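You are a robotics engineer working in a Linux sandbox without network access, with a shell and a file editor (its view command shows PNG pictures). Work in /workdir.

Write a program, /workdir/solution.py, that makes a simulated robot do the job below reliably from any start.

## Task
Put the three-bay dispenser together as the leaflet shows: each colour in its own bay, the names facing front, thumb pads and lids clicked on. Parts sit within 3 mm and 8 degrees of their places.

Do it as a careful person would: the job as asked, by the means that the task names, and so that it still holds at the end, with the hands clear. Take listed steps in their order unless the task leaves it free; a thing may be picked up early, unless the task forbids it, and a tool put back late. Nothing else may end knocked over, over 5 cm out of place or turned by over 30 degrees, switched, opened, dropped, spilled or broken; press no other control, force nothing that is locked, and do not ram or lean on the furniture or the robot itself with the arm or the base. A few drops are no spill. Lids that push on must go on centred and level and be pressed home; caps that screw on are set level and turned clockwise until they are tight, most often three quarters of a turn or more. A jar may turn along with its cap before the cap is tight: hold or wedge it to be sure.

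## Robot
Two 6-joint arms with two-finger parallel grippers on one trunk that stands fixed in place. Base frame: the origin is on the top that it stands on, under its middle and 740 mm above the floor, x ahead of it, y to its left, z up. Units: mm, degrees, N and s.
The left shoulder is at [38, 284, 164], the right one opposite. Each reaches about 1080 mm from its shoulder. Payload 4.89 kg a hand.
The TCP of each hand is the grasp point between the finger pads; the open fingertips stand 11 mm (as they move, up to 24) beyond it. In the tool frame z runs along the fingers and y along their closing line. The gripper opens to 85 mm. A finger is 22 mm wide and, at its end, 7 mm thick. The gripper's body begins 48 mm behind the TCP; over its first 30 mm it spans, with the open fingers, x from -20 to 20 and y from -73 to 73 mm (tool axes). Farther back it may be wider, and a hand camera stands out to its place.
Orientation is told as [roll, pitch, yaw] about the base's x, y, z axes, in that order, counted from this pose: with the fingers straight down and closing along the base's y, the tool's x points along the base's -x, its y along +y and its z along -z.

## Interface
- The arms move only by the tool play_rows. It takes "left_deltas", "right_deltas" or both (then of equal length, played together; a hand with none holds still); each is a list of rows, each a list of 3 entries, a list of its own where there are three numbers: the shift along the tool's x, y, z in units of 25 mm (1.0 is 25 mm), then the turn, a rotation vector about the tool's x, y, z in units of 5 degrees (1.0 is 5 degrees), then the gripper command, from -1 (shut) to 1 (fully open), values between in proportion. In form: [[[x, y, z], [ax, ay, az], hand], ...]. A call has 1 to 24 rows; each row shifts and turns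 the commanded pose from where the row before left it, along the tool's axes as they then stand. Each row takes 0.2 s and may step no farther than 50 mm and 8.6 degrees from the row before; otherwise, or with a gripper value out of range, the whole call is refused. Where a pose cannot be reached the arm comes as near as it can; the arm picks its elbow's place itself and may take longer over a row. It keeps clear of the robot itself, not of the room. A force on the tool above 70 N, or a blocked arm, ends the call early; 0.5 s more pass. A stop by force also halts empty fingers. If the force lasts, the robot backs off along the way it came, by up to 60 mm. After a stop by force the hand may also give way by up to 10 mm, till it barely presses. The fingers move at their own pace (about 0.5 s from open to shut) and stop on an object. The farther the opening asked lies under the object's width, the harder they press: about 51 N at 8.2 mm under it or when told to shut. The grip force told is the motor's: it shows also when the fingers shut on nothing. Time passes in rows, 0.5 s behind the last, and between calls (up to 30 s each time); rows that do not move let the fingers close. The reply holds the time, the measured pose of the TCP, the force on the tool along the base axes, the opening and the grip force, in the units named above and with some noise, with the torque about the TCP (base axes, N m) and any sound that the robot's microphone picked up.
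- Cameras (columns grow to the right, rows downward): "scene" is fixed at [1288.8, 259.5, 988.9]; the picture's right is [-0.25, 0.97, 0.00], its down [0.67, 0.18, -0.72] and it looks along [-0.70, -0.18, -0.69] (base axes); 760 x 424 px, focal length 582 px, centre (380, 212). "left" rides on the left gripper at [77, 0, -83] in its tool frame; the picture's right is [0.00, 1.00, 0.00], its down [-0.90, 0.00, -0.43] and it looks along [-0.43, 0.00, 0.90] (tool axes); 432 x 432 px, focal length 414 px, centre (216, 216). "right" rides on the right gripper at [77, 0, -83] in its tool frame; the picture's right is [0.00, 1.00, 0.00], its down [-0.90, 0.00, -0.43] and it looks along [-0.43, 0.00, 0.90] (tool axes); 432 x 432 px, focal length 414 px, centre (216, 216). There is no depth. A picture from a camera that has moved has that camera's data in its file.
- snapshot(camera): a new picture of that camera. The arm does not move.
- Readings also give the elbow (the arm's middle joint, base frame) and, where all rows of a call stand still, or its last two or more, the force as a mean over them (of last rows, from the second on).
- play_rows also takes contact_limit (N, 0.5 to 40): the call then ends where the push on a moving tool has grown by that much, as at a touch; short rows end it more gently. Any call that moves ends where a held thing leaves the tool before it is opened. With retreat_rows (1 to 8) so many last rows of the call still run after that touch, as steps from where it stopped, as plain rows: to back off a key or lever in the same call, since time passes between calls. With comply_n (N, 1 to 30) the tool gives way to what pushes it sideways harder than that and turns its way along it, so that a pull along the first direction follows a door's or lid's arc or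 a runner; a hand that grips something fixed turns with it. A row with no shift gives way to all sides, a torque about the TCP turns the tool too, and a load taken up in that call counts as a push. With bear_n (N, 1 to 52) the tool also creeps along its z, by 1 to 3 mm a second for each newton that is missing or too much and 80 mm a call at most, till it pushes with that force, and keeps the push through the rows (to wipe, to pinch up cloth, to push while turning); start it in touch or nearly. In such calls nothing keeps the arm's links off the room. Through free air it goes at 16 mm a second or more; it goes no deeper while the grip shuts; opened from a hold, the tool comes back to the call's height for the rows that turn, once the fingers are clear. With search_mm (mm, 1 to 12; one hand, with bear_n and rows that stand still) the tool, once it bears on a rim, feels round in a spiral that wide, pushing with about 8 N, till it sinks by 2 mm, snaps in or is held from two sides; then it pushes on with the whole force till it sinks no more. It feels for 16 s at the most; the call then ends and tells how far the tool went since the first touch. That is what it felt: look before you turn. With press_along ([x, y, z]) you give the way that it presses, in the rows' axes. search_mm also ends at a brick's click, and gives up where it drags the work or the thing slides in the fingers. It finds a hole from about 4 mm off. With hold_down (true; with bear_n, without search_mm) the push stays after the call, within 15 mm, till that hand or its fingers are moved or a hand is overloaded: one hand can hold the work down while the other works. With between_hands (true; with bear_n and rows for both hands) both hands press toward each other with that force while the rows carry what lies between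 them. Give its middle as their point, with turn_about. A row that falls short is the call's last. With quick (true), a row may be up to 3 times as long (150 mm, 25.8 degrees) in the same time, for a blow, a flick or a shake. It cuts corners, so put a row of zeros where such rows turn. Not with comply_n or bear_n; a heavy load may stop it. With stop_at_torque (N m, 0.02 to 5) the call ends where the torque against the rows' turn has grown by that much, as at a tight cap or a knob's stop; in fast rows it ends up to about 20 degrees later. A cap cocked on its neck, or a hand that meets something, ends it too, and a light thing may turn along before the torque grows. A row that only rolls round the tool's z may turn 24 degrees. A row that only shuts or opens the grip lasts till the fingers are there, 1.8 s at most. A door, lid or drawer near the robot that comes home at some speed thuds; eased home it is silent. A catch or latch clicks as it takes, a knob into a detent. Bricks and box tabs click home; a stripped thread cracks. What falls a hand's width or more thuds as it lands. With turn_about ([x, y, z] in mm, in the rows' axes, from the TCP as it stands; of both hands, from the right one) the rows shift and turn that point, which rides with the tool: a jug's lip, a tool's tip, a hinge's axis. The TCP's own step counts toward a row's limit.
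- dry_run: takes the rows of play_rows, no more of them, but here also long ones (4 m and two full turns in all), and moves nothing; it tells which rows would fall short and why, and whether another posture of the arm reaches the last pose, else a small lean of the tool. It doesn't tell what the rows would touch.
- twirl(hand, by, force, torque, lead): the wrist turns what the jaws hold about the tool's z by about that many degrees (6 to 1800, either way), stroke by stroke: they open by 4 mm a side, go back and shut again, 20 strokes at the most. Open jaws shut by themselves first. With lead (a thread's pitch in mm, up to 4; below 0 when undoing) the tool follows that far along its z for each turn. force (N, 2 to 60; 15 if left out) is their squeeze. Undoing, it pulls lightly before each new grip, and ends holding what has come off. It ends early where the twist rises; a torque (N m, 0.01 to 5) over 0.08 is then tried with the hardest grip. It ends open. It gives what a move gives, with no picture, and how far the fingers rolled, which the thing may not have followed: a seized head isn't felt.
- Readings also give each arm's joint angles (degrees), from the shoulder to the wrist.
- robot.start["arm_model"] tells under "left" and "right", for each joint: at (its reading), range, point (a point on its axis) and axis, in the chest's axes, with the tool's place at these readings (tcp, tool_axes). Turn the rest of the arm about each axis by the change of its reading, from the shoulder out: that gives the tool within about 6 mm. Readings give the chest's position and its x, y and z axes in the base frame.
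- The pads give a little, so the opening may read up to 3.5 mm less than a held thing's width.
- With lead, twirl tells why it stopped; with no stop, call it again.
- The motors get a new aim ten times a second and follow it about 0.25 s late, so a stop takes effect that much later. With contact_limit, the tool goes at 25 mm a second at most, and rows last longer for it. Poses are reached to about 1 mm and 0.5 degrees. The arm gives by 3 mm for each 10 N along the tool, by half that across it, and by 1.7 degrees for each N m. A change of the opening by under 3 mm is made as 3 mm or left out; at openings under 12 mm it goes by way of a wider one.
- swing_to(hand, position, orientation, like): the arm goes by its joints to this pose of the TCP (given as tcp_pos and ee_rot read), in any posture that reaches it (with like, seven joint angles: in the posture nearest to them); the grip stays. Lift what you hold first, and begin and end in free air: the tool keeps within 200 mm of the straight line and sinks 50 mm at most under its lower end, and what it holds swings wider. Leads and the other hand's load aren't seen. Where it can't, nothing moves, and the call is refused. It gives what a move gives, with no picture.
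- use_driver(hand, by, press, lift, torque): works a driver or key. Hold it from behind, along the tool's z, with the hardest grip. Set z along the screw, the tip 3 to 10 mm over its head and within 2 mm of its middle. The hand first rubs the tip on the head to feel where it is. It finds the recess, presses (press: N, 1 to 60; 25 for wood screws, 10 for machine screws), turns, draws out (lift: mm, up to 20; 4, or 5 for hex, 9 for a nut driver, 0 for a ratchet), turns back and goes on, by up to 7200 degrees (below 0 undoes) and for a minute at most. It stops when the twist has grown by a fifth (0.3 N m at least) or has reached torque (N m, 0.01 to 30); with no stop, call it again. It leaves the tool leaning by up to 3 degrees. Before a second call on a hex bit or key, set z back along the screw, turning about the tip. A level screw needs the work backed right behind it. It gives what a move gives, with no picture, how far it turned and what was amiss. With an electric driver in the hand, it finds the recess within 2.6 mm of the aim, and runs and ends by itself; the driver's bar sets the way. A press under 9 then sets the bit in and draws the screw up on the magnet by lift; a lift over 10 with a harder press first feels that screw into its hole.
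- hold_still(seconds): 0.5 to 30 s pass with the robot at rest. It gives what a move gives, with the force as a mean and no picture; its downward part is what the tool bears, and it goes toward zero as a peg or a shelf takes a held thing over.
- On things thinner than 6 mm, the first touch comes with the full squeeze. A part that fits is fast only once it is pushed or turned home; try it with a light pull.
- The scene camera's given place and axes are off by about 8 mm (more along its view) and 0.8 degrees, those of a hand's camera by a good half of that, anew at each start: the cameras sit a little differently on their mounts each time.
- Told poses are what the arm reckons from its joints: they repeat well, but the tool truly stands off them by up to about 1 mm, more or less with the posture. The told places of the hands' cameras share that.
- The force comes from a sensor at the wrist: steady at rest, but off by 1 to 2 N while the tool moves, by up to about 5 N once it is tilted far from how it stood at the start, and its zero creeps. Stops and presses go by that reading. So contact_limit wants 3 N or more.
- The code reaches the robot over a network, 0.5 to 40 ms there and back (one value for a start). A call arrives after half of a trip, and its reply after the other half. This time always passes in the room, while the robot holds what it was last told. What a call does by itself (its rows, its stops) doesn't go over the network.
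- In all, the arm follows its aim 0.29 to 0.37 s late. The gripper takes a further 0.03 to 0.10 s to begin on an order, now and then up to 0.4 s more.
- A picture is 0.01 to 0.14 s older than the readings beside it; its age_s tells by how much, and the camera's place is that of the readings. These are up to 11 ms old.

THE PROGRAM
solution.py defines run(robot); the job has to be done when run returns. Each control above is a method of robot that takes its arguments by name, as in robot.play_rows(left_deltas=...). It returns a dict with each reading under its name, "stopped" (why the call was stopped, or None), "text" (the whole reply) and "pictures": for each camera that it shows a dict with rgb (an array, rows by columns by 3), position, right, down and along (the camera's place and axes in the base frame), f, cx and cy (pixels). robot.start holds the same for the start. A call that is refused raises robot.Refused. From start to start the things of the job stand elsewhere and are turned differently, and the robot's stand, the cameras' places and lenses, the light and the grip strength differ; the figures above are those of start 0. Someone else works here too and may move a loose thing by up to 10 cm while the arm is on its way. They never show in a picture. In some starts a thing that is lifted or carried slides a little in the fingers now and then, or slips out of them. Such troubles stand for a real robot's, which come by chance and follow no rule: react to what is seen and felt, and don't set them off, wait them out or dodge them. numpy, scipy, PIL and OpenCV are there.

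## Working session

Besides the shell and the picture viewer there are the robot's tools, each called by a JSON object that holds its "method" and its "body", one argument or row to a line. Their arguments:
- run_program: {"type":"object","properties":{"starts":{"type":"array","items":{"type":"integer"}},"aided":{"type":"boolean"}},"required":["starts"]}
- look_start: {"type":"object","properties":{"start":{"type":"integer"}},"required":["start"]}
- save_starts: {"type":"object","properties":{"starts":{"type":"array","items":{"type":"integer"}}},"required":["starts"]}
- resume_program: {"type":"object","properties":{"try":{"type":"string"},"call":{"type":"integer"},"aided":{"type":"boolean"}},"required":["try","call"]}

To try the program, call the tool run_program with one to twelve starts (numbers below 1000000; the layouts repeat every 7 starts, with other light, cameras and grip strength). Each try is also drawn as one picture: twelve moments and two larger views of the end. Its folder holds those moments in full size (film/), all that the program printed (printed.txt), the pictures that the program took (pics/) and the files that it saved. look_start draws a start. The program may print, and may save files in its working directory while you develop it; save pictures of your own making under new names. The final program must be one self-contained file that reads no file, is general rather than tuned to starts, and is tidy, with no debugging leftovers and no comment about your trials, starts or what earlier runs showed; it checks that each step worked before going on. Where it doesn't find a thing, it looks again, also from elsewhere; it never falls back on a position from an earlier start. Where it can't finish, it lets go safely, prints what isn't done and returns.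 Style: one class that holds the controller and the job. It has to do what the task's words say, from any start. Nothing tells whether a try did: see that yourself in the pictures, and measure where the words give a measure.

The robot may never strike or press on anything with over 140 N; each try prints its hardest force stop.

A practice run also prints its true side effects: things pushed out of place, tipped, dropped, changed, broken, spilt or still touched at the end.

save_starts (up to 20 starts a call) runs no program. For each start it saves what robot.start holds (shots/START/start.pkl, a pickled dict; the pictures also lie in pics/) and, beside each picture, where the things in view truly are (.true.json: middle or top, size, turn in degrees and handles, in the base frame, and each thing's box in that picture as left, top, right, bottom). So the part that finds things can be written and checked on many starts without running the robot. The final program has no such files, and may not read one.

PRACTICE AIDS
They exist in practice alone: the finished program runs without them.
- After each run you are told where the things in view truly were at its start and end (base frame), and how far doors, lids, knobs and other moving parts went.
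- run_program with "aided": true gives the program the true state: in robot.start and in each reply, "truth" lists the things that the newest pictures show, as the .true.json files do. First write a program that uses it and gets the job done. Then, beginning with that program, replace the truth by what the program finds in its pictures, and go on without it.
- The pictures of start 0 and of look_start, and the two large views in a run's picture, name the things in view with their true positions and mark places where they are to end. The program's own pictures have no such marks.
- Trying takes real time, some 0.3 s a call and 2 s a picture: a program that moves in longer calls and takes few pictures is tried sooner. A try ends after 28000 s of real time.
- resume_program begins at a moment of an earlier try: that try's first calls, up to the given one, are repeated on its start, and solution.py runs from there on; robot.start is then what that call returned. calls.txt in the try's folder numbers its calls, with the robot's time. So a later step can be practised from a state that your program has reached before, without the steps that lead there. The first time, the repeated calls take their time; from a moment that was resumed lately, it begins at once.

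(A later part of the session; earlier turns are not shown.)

View /tmp/all.png

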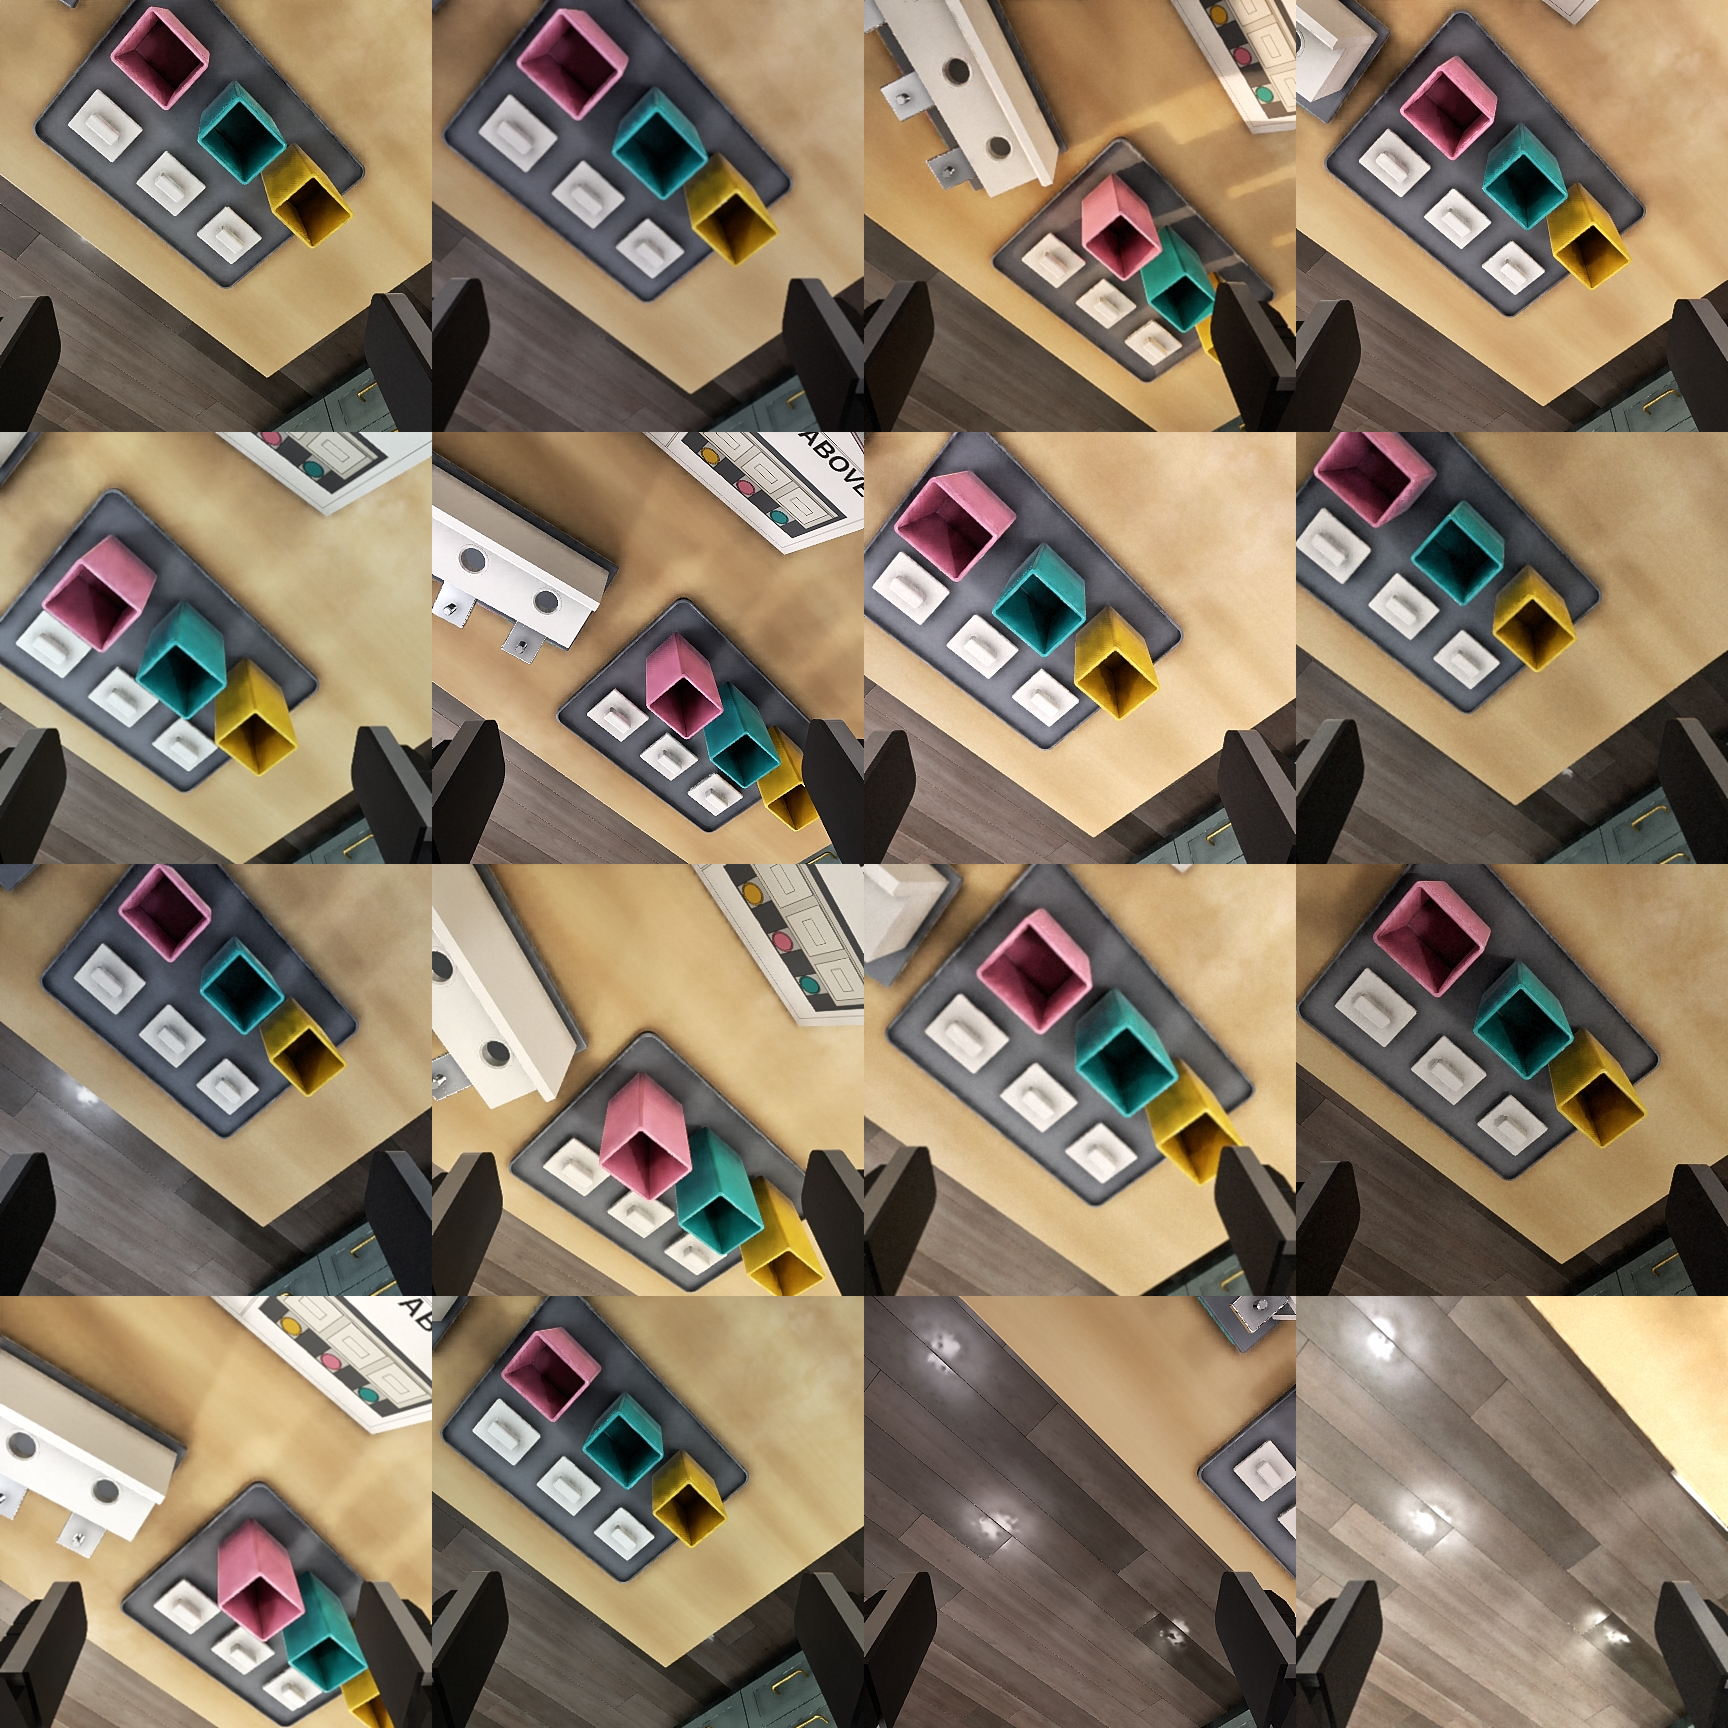

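```bash
mkdir -p /workdir/dev; cd /workdir; cat > dev/lib.py <<'EOF'
import numpy as np, pickle, time
from scipy.spatial.transform import Rotation as Rot
from PIL import Image
R0=np.diag([-1.,1,-1])
def rpy(r,p,y): return Rot.from_euler('xyz',[r,p,y],degrees=True).as_matrix()@R0
def to_rpy(R): return Rot.from_matrix(R@R0).as_euler('xyz',degrees=True)
CAM_P=np.array([77.,0,-83]); CAM_R=np.array([[0,1,0],[-0.9034,0,-0.4288],[-0.4288,0,0.9034]]).T
class Bot:
    def __init__(s,robot):
        s.r=robot; s.last=robot.start; s.grip={'left':1.,'right':1.}; s.n=0; s.log=[]
    def pose(s,h):
        return np.array(s.last[h+'_tcp_pos'],float), rpy(*s.last[h+'_ee_rot'])
    def rows(s,p,R,p1,R1,g,step=40,astep=8):
        rv=Rot.from_matrix(R.T@R1).as_rotvec(degrees=True)
        n=max(1,int(np.ceil(max(np.linalg.norm(p1-p)/step,np.linalg.norm(rv)/astep))))
        out=[]
        for i in range(n):
            Ri=R@Rot.from_rotvec(rv*i/n,degrees=True).as_matrix()
            out.append([list(Ri.T@(p1-p)/n/25),list(rv/n/5),g])
        return out
    def move(s,h,p1,R1=None,g=None,step=40,astep=8,**kw):
        p,R=s.pose(h)
        if R1 is None: R1=R
        if g is not None: s.grip[h]=g
        rows=s.rows(p,R,np.array(p1,float),R1,s.grip[h],step,astep)
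        for i in range(0,len(rows),24):
            s.last=s.r.play_rows(**{h+'_deltas':rows[i:i+24]},**kw)
            if s.last['stopped']: print('STOP',s.last['stopped']); break
        p,R=s.pose(h)
        print(h,'t',s.last['t'],'at',p,s.last[h+'_ee_rot'],'err',(p-p1).round(1),round(np.degrees(Rot.from_matrix(R.T@R1).magnitude()),2),'F',s.last[h+'_ft_force'],'w',s.last[h+'_gripper_width'],'J',s.last[h+'_joint angles'], list(s.last.get('pictures',{})))
        return s.last
    def snap(s,c,name=None):
        r=s.r.snapshot(camera=c)
        pic=r['pictures'][c]
        if name:
            Image.fromarray(np.asarray(pic['rgb'])).save(name+'.png')
            pickle.dump({k:v for k,v in r.items()},open(name+'.pkl','wb'))
        return r
    def look(s,h,target,az,el,dist):
        """camera looks at target, heading az, elevation el below the horizon"""
        a,e=np.radians([az,el])
        along=np.array([np.cos(a)*np.cos(e),np.sin(a)*np.cos(e),-np.sin(e)])
        right=np.array([-np.sin(a),np.cos(a),0]); down=np.cross(along,right)
        R=np.c_[right,down,along]@CAM_R.T
        return np.array(target)-along*dist-R@CAM_P,R
EOF
cat > dev/e1.py <<'EOF'
def run(robot):
    b=Bot(robot)
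    print([m for m in dir(robot) if not m.startswith('_')])
    t0=time.time()
    r=b.move('left',[560,420,400])
    print(r['text']); print(time.time()-t0)
    r=b.snap('scene','scene'); print(r['text'], r.keys())
    b.move('right',[480,-120,380],rpy(0,0,70))
    b.move('right',[400,50,380],rpy(0,0,146))
    a=np.radians(56); u=np.array([np.cos(a),np.sin(a),0]); fr=np.array([np.sin(a),-np.cos(a),0])
    c=np.array([189,244,133.])+fr*20
    p,R=b.look('right',c,146,40,430); b.move('right',p,R); b.snap('right','leaf_all')
    for i,du in enumerate([-150,-50,50,150]):
        p,R=b.look('right',c+u*du+[0,0,50]-fr*25,146,40,230); b.move('right',p,R); b.snap('right',f'leaf_t{i}')
    for i,du in enumerate([150,50,-50,-150]):
        p,R=b.look('right',c+u*du+[0,0,-60]+fr*35,146,55,260); b.move('right',p,R); b.snap('right',f'leaf_b{i}')
EOF
cat dev/lib.py dev/e1.py > solution.py
```

```text
(no output)
```

{"method": "run_program", "body": {
  "starts": [0],
  "aided": true
}}

```text
start 0: the program ran to its end; ended at 20 s after 22 calls; force stops 0; side effects: trio dispenser leaflet is still touched; picture: runs/003_start0/film.png
truly, at the start (base frame, mm): dispenser frame middle [324.0, 20.0, 56.0], turned 55.0 degrees; dispenser pump middle [76.0, -207.0, 37.0], turned 48.0 degrees; shampoo chamber middle [601.0, 297.0, 54.0], turned 45.0 degrees; dispenser pump middle [119.0, -159.0, 37.0], turned 48.0 degrees; rinse chamber middle [474.0, 170.0, 54.0], turned 45.0 degrees; dispenser pump middle [163.0, -111.0, 37.0], turned 48.0 degrees; gel chamber middle [537.0, 233.0, 54.0], turned 45.0 degrees; chamber lid middle [544.0, 99.0, 17.0], turned 45.0 degrees; yellow thumb pad middle [197.0, -230.0, 13.0], turned 48.0 degrees; chamber lid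 middle [608.0, 163.0, 17.0], turned 45.0 degrees; pink thumb pad middle [241.0, -181.0, 13.0], turned 48.0 degrees; chamber lid middle [672.0, 226.0, 17.0], turned 45.0 degrees; teal thumb pad middle [153.0, -278.0, 13.0], turned 48.0 degrees; dispenser tray middle [573.0, 198.0, 6.0], turned 45.0 degrees; dispenser leaflet middle [189.0, 244.0, 133.0], turned 56.0 degrees
truly, at the end (base frame, mm): dispenser frame middle [324.0, 20.0, 56.0], turned 55.0 degrees; dispenser pump middle [76.0, -207.0, 37.0], turned 48.0 degrees; shampoo chamber middle [601.0, 297.0, 54.0], turned 45.0 degrees; dispenser pump middle [119.0, -159.0, 37.0], turned 48.0 degrees; rinse chamber middle [474.0, 170.0, 54.0], turned 45.0 degrees; dispenser pump middle [163.0, -111.0, 37.0], turned 48.0 degrees; gel chamber middle [537.0, 233.0, 54.0], turned 45.0 degrees; chamber lid middle [544.0, 99.0, 17.0], turned 45.0 degrees; yellow thumb pad middle [197.0, -230.0, 13.0], turned 48.0 degrees; chamber lid middle [608.0, 163.0, 17.0], turned 45.0 degrees; pink thumb pad middle [241.0, -181.0, 13.0], turned 48.0 degrees; chamber lid middle [672.0, 226.0, 17.0], turned 45.0 degrees; teal thumb pad middle [153.0, -278.0, 13.0], turned 48.0 degrees; dispenser leaflet middle [197.0, 239.0, 137.0], turned 56.0 degrees; dispenser fittings tray middle [160.0, -196.0, 16.0], turned 48.0 degrees; yellow t-shirt middle [423.0, 611.0, 32.0], its own corners (two of the hem, then the upper outer ends) [[481.0, 560.0, 2.0], [426.0, 603.0, 1.0], [453.0, 714.0, 1.0], [412.0, 523.0, 1.0]], the middle of its top edge [377.0, 693.0, 2.0], 20% lying open
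0.7, 400.4]
left_ee_rot: [-0.2, 0.0, -0.1]
left_ft_force: [-0.5, 0.7, -0.1]
left_ft_torque: [-0.09, -0.08, -0.01]
left_gripper_width: 85.1
left_gripper_force: 0.1
left_joint angles: [-15.7, -1.0, 0.0, 83.1, 82.1, 89.8, -15.8]
left_elbow: [55.0, 411.0, 589.1]
right_tcp_pos: [512.7, -227.0, 285.7]
right_ee_rot: [0.0, 0.0, 0.0]
right_ft_force: [0.2, 0.1, 0.0]
right_ft_torque: [-0.01, 0.03, 0.0]
right_gripper_width: 85.1
right_gripper_force: 0.0
right_joint angles: [7.3, -1.8, 0.0, 100.8, 98.9, 90.0, 7.3]
right_elbow: [46.1, -415.2, 588.9]
left joints allow a turn about the tool's z of: [160.0, -190.0]
chest position: [0.1, -0.2, 164.0]
chest axes: [[1.0, 0.0, 0.0], [0.0, 1.0, 0.0], [0.0, 0.0, 1.0]]
1.676544427871704
taken dict_keys(['stopped', 'text', 'taken', 'truth', 'pictures'])
right t 4.4 at [ 480.  -120.2  380.6] [-0.3, 0.1, 70.1] err [ 0.  -0.2  0.6] 0.33 F [0.1, -0.2, -0.3] w 85.1 J [20.6, 1.0, 0.0, 84.1, 85.2, 90.3, -49.5] []
right t 7.0 at [400.2  50.5 380.6] [-0.2, -0.4, 145.8] err [0.2 0.5 0.6] 0.49 F [0.1, 0.0, -0.7] w 85.1 J [40.6, 10.0, 0.0, 74.1, 84.3, 89.6, -105.2] []
right t 8.5 at [392.1 107.4 366.3] [0.1, -24.4, 146.0] err [0.1 0.3 0.3] 0.23 F [0.5, -1.2, 0.6] w 85.1 J [36.3, 17.0, 0.0, 68.3, 76.6, 67.1, -111.5] []
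right t 10.6 at [159.8  81.2 287.7] [-0.1, -24.5, 146.0] err [-0.6 -1.2  0.3] 0.15 F [0.1, -1.3, 0.3] w 85.1 J [51.5, -3.0, 0.0, 104.4, 99.3, 65.5, -94.9] []
right t 11.9 at [216.2 165.9 286.7] [0.2, -24.6, 146.0] err [-0.1  0.6 -0.7] 0.2 F [0.4, -1.4, 0.2] w 85.1 J [52.3, 11.0, 0.0, 89.5, 98.5, 65.5, -94.2] []
right t 13.2 at [272.4 248.3 287.9] [0.1, -24.8, 146.2] err [0.2 0.1 0.5] 0.32 F [-0.1, -1.6, 0.4] w 85.1 J [52.8, 24.6, 0.0, 71.2, 94.2, 65.3, -93.8] []
right t 14.7 at [328.2 330.6 287.4] [0.1, -24.7, 145.7] err [ 0.1 -0.5 -0. ] 0.29 F [0.1, -1.6, 0.1] w 85.1 J [53.2, 40.4, 0.0, 46.5, 85.5, 65.3, -92.9] []
right t 16.0 at [368.  305.2 217.3] [-0.1, -9.9, 146.0] err [0.3 0.8 0.3] 0.31 F [-0.1, -0.2, 0.4] w 85.1 J [54.1, 40.8, 0.0, 53.4, 94.1, 80.1, -91.9] []
right t 17.3 at [312.  220.7 217.1] [-0.1, -9.5, 145.9] err [ 0.2 -0.8  0.1] 0.19 F [0.0, -0.5, 0.1] w 85.1 J [53.9, 25.9, 0.0, 77.4, 103.0, 80.5, -92.0] []
right t 18.8 at [256.  138.6 216.8] [0.0, -9.5, 145.9] err [ 0.2 -0.  -0.2] 0.15 F [0.4, -0.3, 0.4] w 85.1 J [53.6, 12.9, 0.0, 95.2, 107.7, 80.5, -92.4] []
right t 20.4 at [200.2  55.1 217.4] [-0.1, -9.5, 146.3] err [ 0.3 -0.6  0.4] 0.32 F [0.1, -0.6, 0.2] w 85.1 J [53.0, -0.5, 0.0, 110.2, 109.2, 80.5, -93.4] []
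```

```bash
cd /workdir/runs/003_start0; ls -R . | head -80; cat calls.txt; head -30 printed.txt
```

```text
.:
calls.txt
film
film.png
leaf_all.pkl
leaf_all.png
leaf_b0.pkl
leaf_b0.png
leaf_b1.pkl
leaf_b1.png
leaf_b2.pkl
leaf_b2.png
leaf_b3.pkl
leaf_b3.png
leaf_t0.pkl
leaf_t0.png
leaf_t1.pkl
leaf_t1.png
leaf_t2.pkl
leaf_t2.png
leaf_t3.pkl
leaf_t3.png
pics
printed.txt
scene.pkl
scene.png
solution.py

./film:
00_0s.png
01_0s.png
02_2s.png
03_2s.png
04_7s.png
05_7s.png
06_13s.png
07_13s.png
08_19s.png
09_19s.png
10_20s.png
11_20s.png

./pics:
000_left.json
000_left.png
000_right.json
000_right.png
000_scene.json
000_scene.png
002_scene.json
002_scene.png
007_right.json
007_right.png
009_right.json
009_right.png
011_right.json
011_right.png
014_right.json
014_right.png
016_right.json
016_right.png
018_right.json
018_right.png
020_right.json
020_right.png
023_right.json
023_right.png
025_right.json
025_right.png
1 1.8 s play_rows
2 1.9 s snapshot
3 4.4 s play_rows
4 7.0 s play_rows
5 8.5 s play_rows
6 8.5 s snapshot
7 10.6 s play_rows
8 10.6 s snapshot
9 11.9 s play_rows
10 11.9 s snapshot
11 13.2 s play_rows
12 13.2 s snapshot
13 14.7 s play_rows
14 14.7 s snapshot
15 16.0 s play_rows
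16 16.0 s snapshot
17 17.3 s play_rows
18 17.3 s snapshot
19 18.8 s play_rows
20 18.8 s snapshot
21 20.4 s play_rows
22 20.4 s snapshot
['Refused', 'start']
left t 1.8 at [559.4 420.7 400.4] [-0.2, 0.0, -0.1] err [-0.6  0.7  0.4] 0.2 F [-0.5, 0.7, -0.1] w 85.1 J [-15.7, -1.0, 0.0, 83.1, 82.1, 89.8, -15.8] []
t: 1.8
left_tcp_pos: [559.4, 420.7, 400.4]
left_ee_rot: [-0.2, 0.0, -0.1]
left_ft_force: [-0.5, 0.7, -0.1]
left_ft_torque: [-0.09, -0.08, -0.01]
left_gripper_width: 85.1
left_gripper_force: 0.1
left_joint angles: [-15.7, -1.0, 0.0, 83.1, 82.1, 89.8, -15.8]
left_elbow: [55.0, 411.0, 589.1]
right_tcp_pos: [512.7, -227.0, 285.7]
right_ee_rot: [0.0, 0.0, 0.0]
right_ft_force: [0.2, 0.1, 0.0]
right_ft_torque: [-0.01, 0.03, 0.0]
right_gripper_width: 85.1
right_gripper_force: 0.0
right_joint angles: [7.3, -1.8, 0.0, 100.8, 98.9, 90.0, 7.3]
right_elbow: [46.1, -415.2, 588.9]
left joints allow a turn about the tool's z of: [160.0, -190.0]
chest position: [0.1, -0.2, 164.0]
chest axes: [[1.0, 0.0, 0.0], [0.0, 1.0, 0.0], [0.0, 0.0, 1.0]]
1.676544427871704
taken dict_keys(['stopped', 'text', 'taken', 'truth', 'pictures'])
right t 4.4 at [ 480.  -120.2  380.6] [-0.3, 0.1, 70.1] err [ 0.  -0.2  0.6] 0.33 F [0.1, -0.2, -0.3] w 85.1 J [20.6, 1.0, 0.0, 84.1, 85.2, 90.3, -49.5] []
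right t 7.0 at [400.2  50.5 380.6] [-0.2, -0.4, 145.8] err [0.2 0.5 0.6] 0.49 F [0.1, 0.0, -0.7] w 85.1 J [40.6, 10.0, 0.0, 74.1, 84.3, 89.6, -105.2] []
right t 8.5 at [392.1 107.4 366.3] [0.1, -24.4, 146.0] err [0.1 0.3 0.3] 0.23 F [0.5, -1.2, 0.6] w 85.1 J [36.3, 17.0, 0.0, 68.3, 76.6, 67.1, -111.5] []
right t 10.6 at [159.8  81.2 287.7] [-0.1, -24.5, 146.0] err [-0.6 -1.2  0.3] 0.15 F [0.1, -1.3, 0.3] w 85.1 J [51.5, -3.0, 0.0, 104.4, 99.3, 65.5, -94.9] []
right t 11.9 at [216.2 165.9 286.7] [0.2, -24.6, 146.0] err [-0.1  0.6 -0.7] 0.2 F [0.4, -1.4, 0.2] w 85.1 J [52.3, 11.0, 0.0, 89.5, 98.5, 65.5, -94.2] []
right t 13.2 at [272.4 248.3 287.9] [0.1, -24.8, 146.2] err [0.2 0.1 0.5] 0.32 F [-0.1, -1.6, 0.4] w 85.1 J [52.8, 24.6, 0.0, 71.2, 94.2, 65.3, -93.8] []
```

View /workdir/runs/003_start0/film.png

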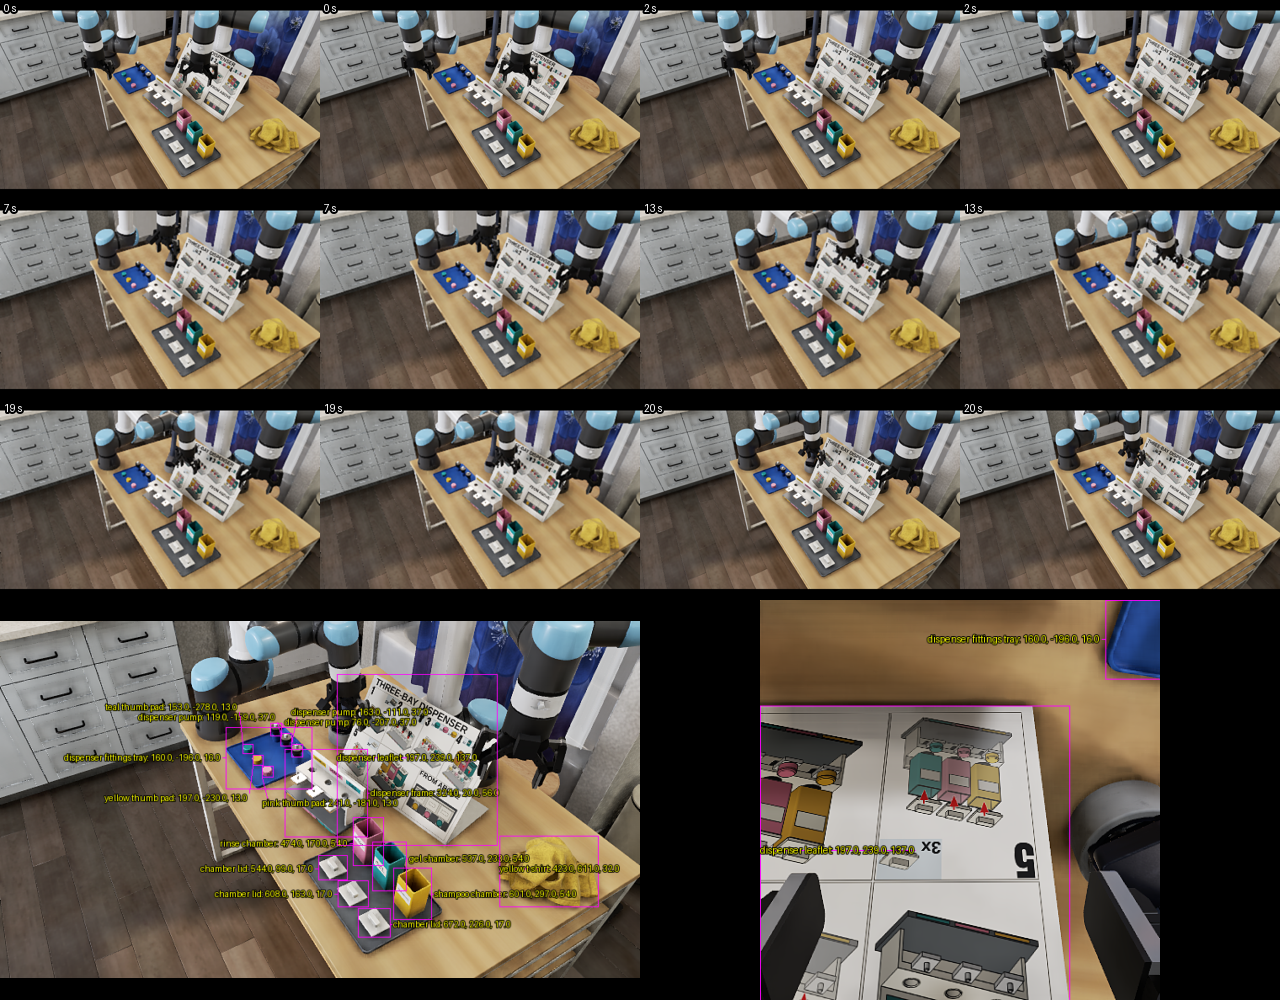

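```bash
cd /workdir/runs/003_start0; python3 -c "
from PIL import Image
import pickle
def mont(names,out,cols,s=2):
    o=Image.new('RGB',(432*s*cols,432*s*((len(names)+cols-1)//cols)))
    for k,n in enumerate(names):
        o.paste(Image.open(n+'.png').rotate(180).resize((432*s,432*s),Image.LANCZOS),((k%cols)*432*s,(k//cols)*432*s))
    o.save(out)
mont(['leaf_t0','leaf_t1','leaf_t2','leaf_t3'],'/tmp/a.png',2)
mont(['leaf_b3','leaf_b2','leaf_b1','leaf_all'],'/tmp/b.png',2)
for n in ['scene','leaf_all','leaf_t0','leaf_b3']:
    r=pickle.load(open(n+'.pkl','rb'))
    print(n,[t for t in r['truth'] if 'leaflet' in t['name']])
"
```

```text
scene []
leaf_all [{'name': 'dispenser leaflet', 'centre': [197.0, 239.0, 137.0], 'size': [420.0, 193.0, 265.0], 'yaw': 56.0, 'tilt': 3, 'foot_top_z': [0.0, 275.0]}]
leaf_t0 [{'name': 'dispenser leaflet', 'centre': [197.0, 239.0, 137.0], 'size': [420.0, 193.0, 265.0], 'yaw': 56.0, 'tilt': 3, 'foot_top_z': [0.0, 275.0]}]
leaf_b3 [{'name': 'dispenser leaflet', 'centre': [197.0, 239.0, 137.0], 'size': [420.0, 193.0, 265.0], 'yaw': 56.0, 'tilt': 3, 'foot_top_z': [0.0, 275.0]}]
```

View /tmp/a.png

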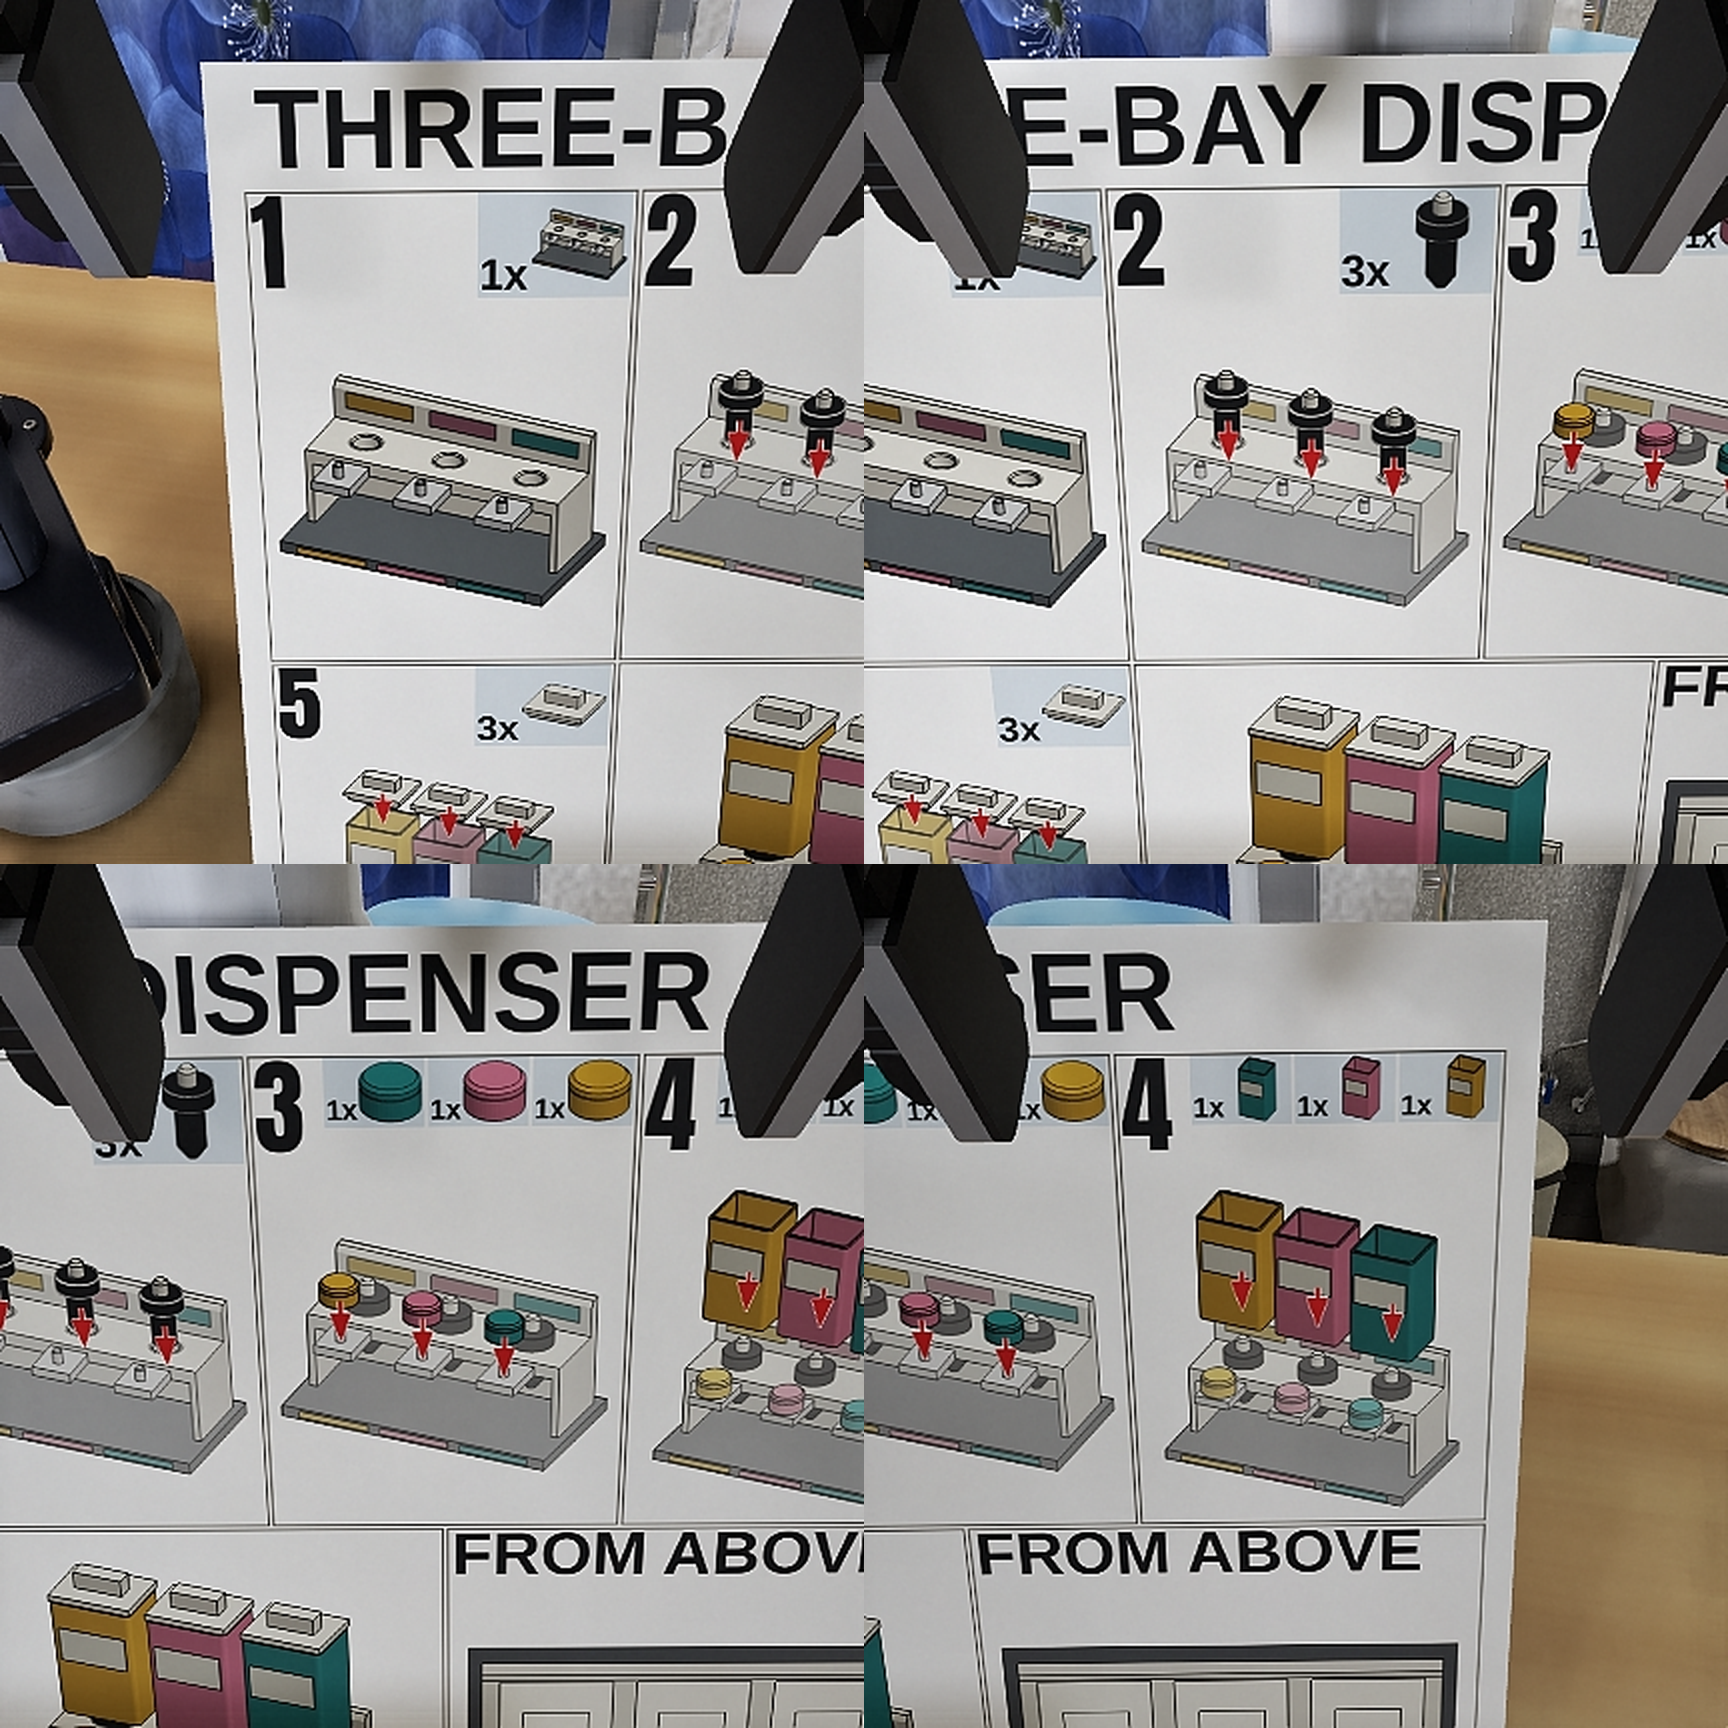

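View /tmp/b.png

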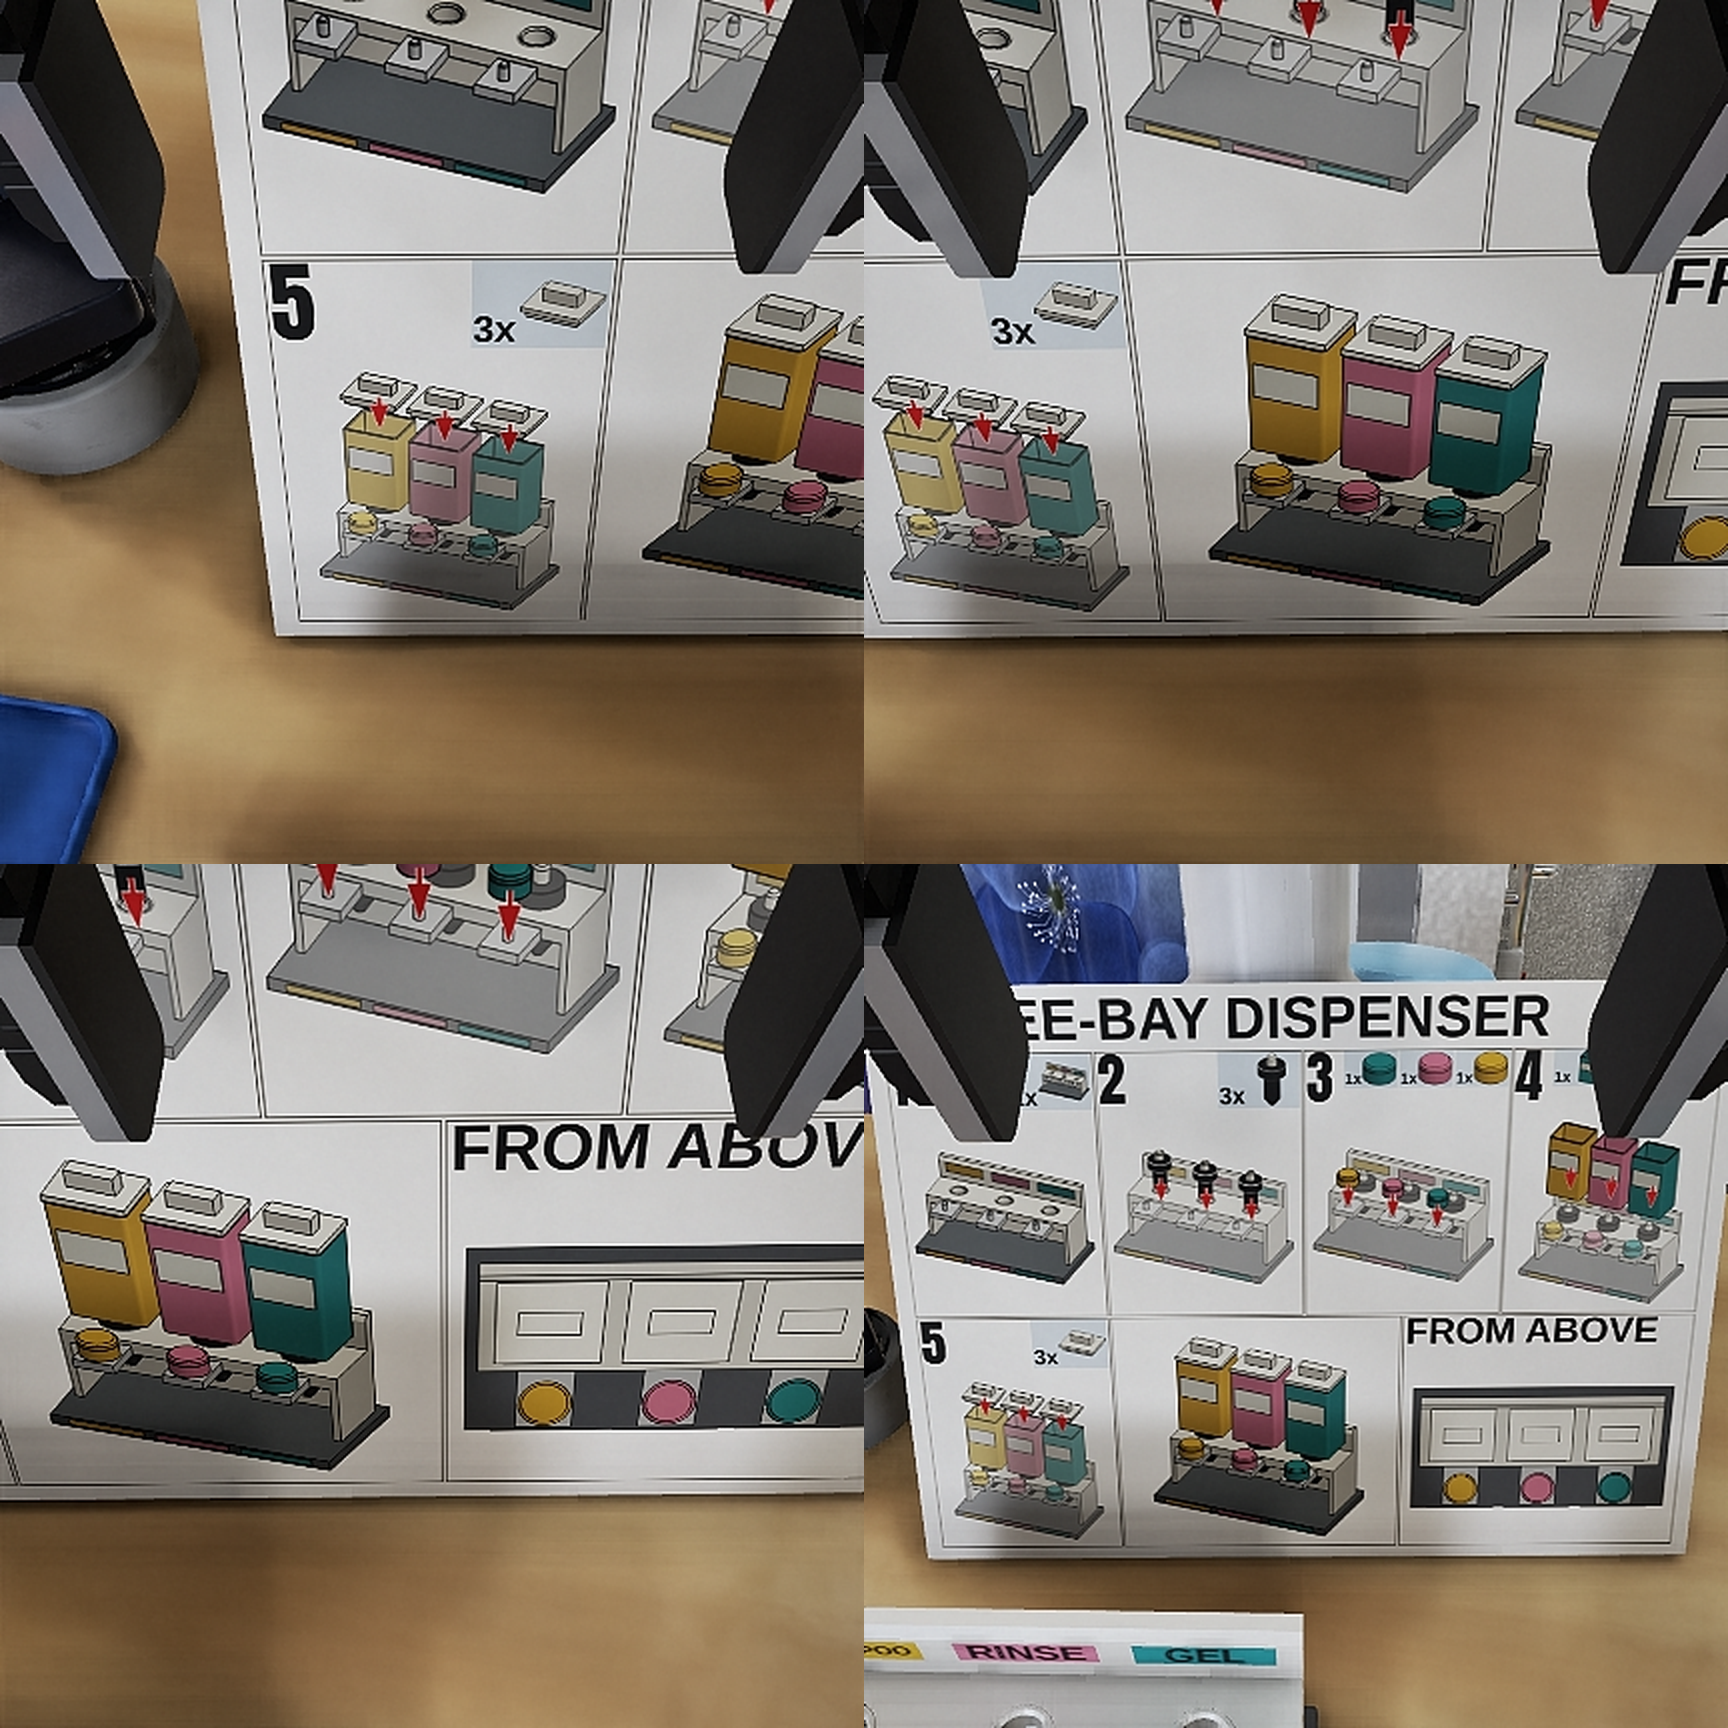

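```bash
cd /workdir/runs/003_start0; python3 -c "
from PIL import Image
a=Image.open('/workdir/shots/0/pics/000_scene.png').crop((380,20,680,290)).resize((900,810),Image.LANCZOS)
b=Image.open('scene.png').crop((380,20,680,290)).resize((900,810),Image.LANCZOS)
o=Image.new('RGB',(1800,810));o.paste(a,(0,0));o.paste(b,(900,0));o.save('/tmp/a.png')
"
```

```text
(no output)
```

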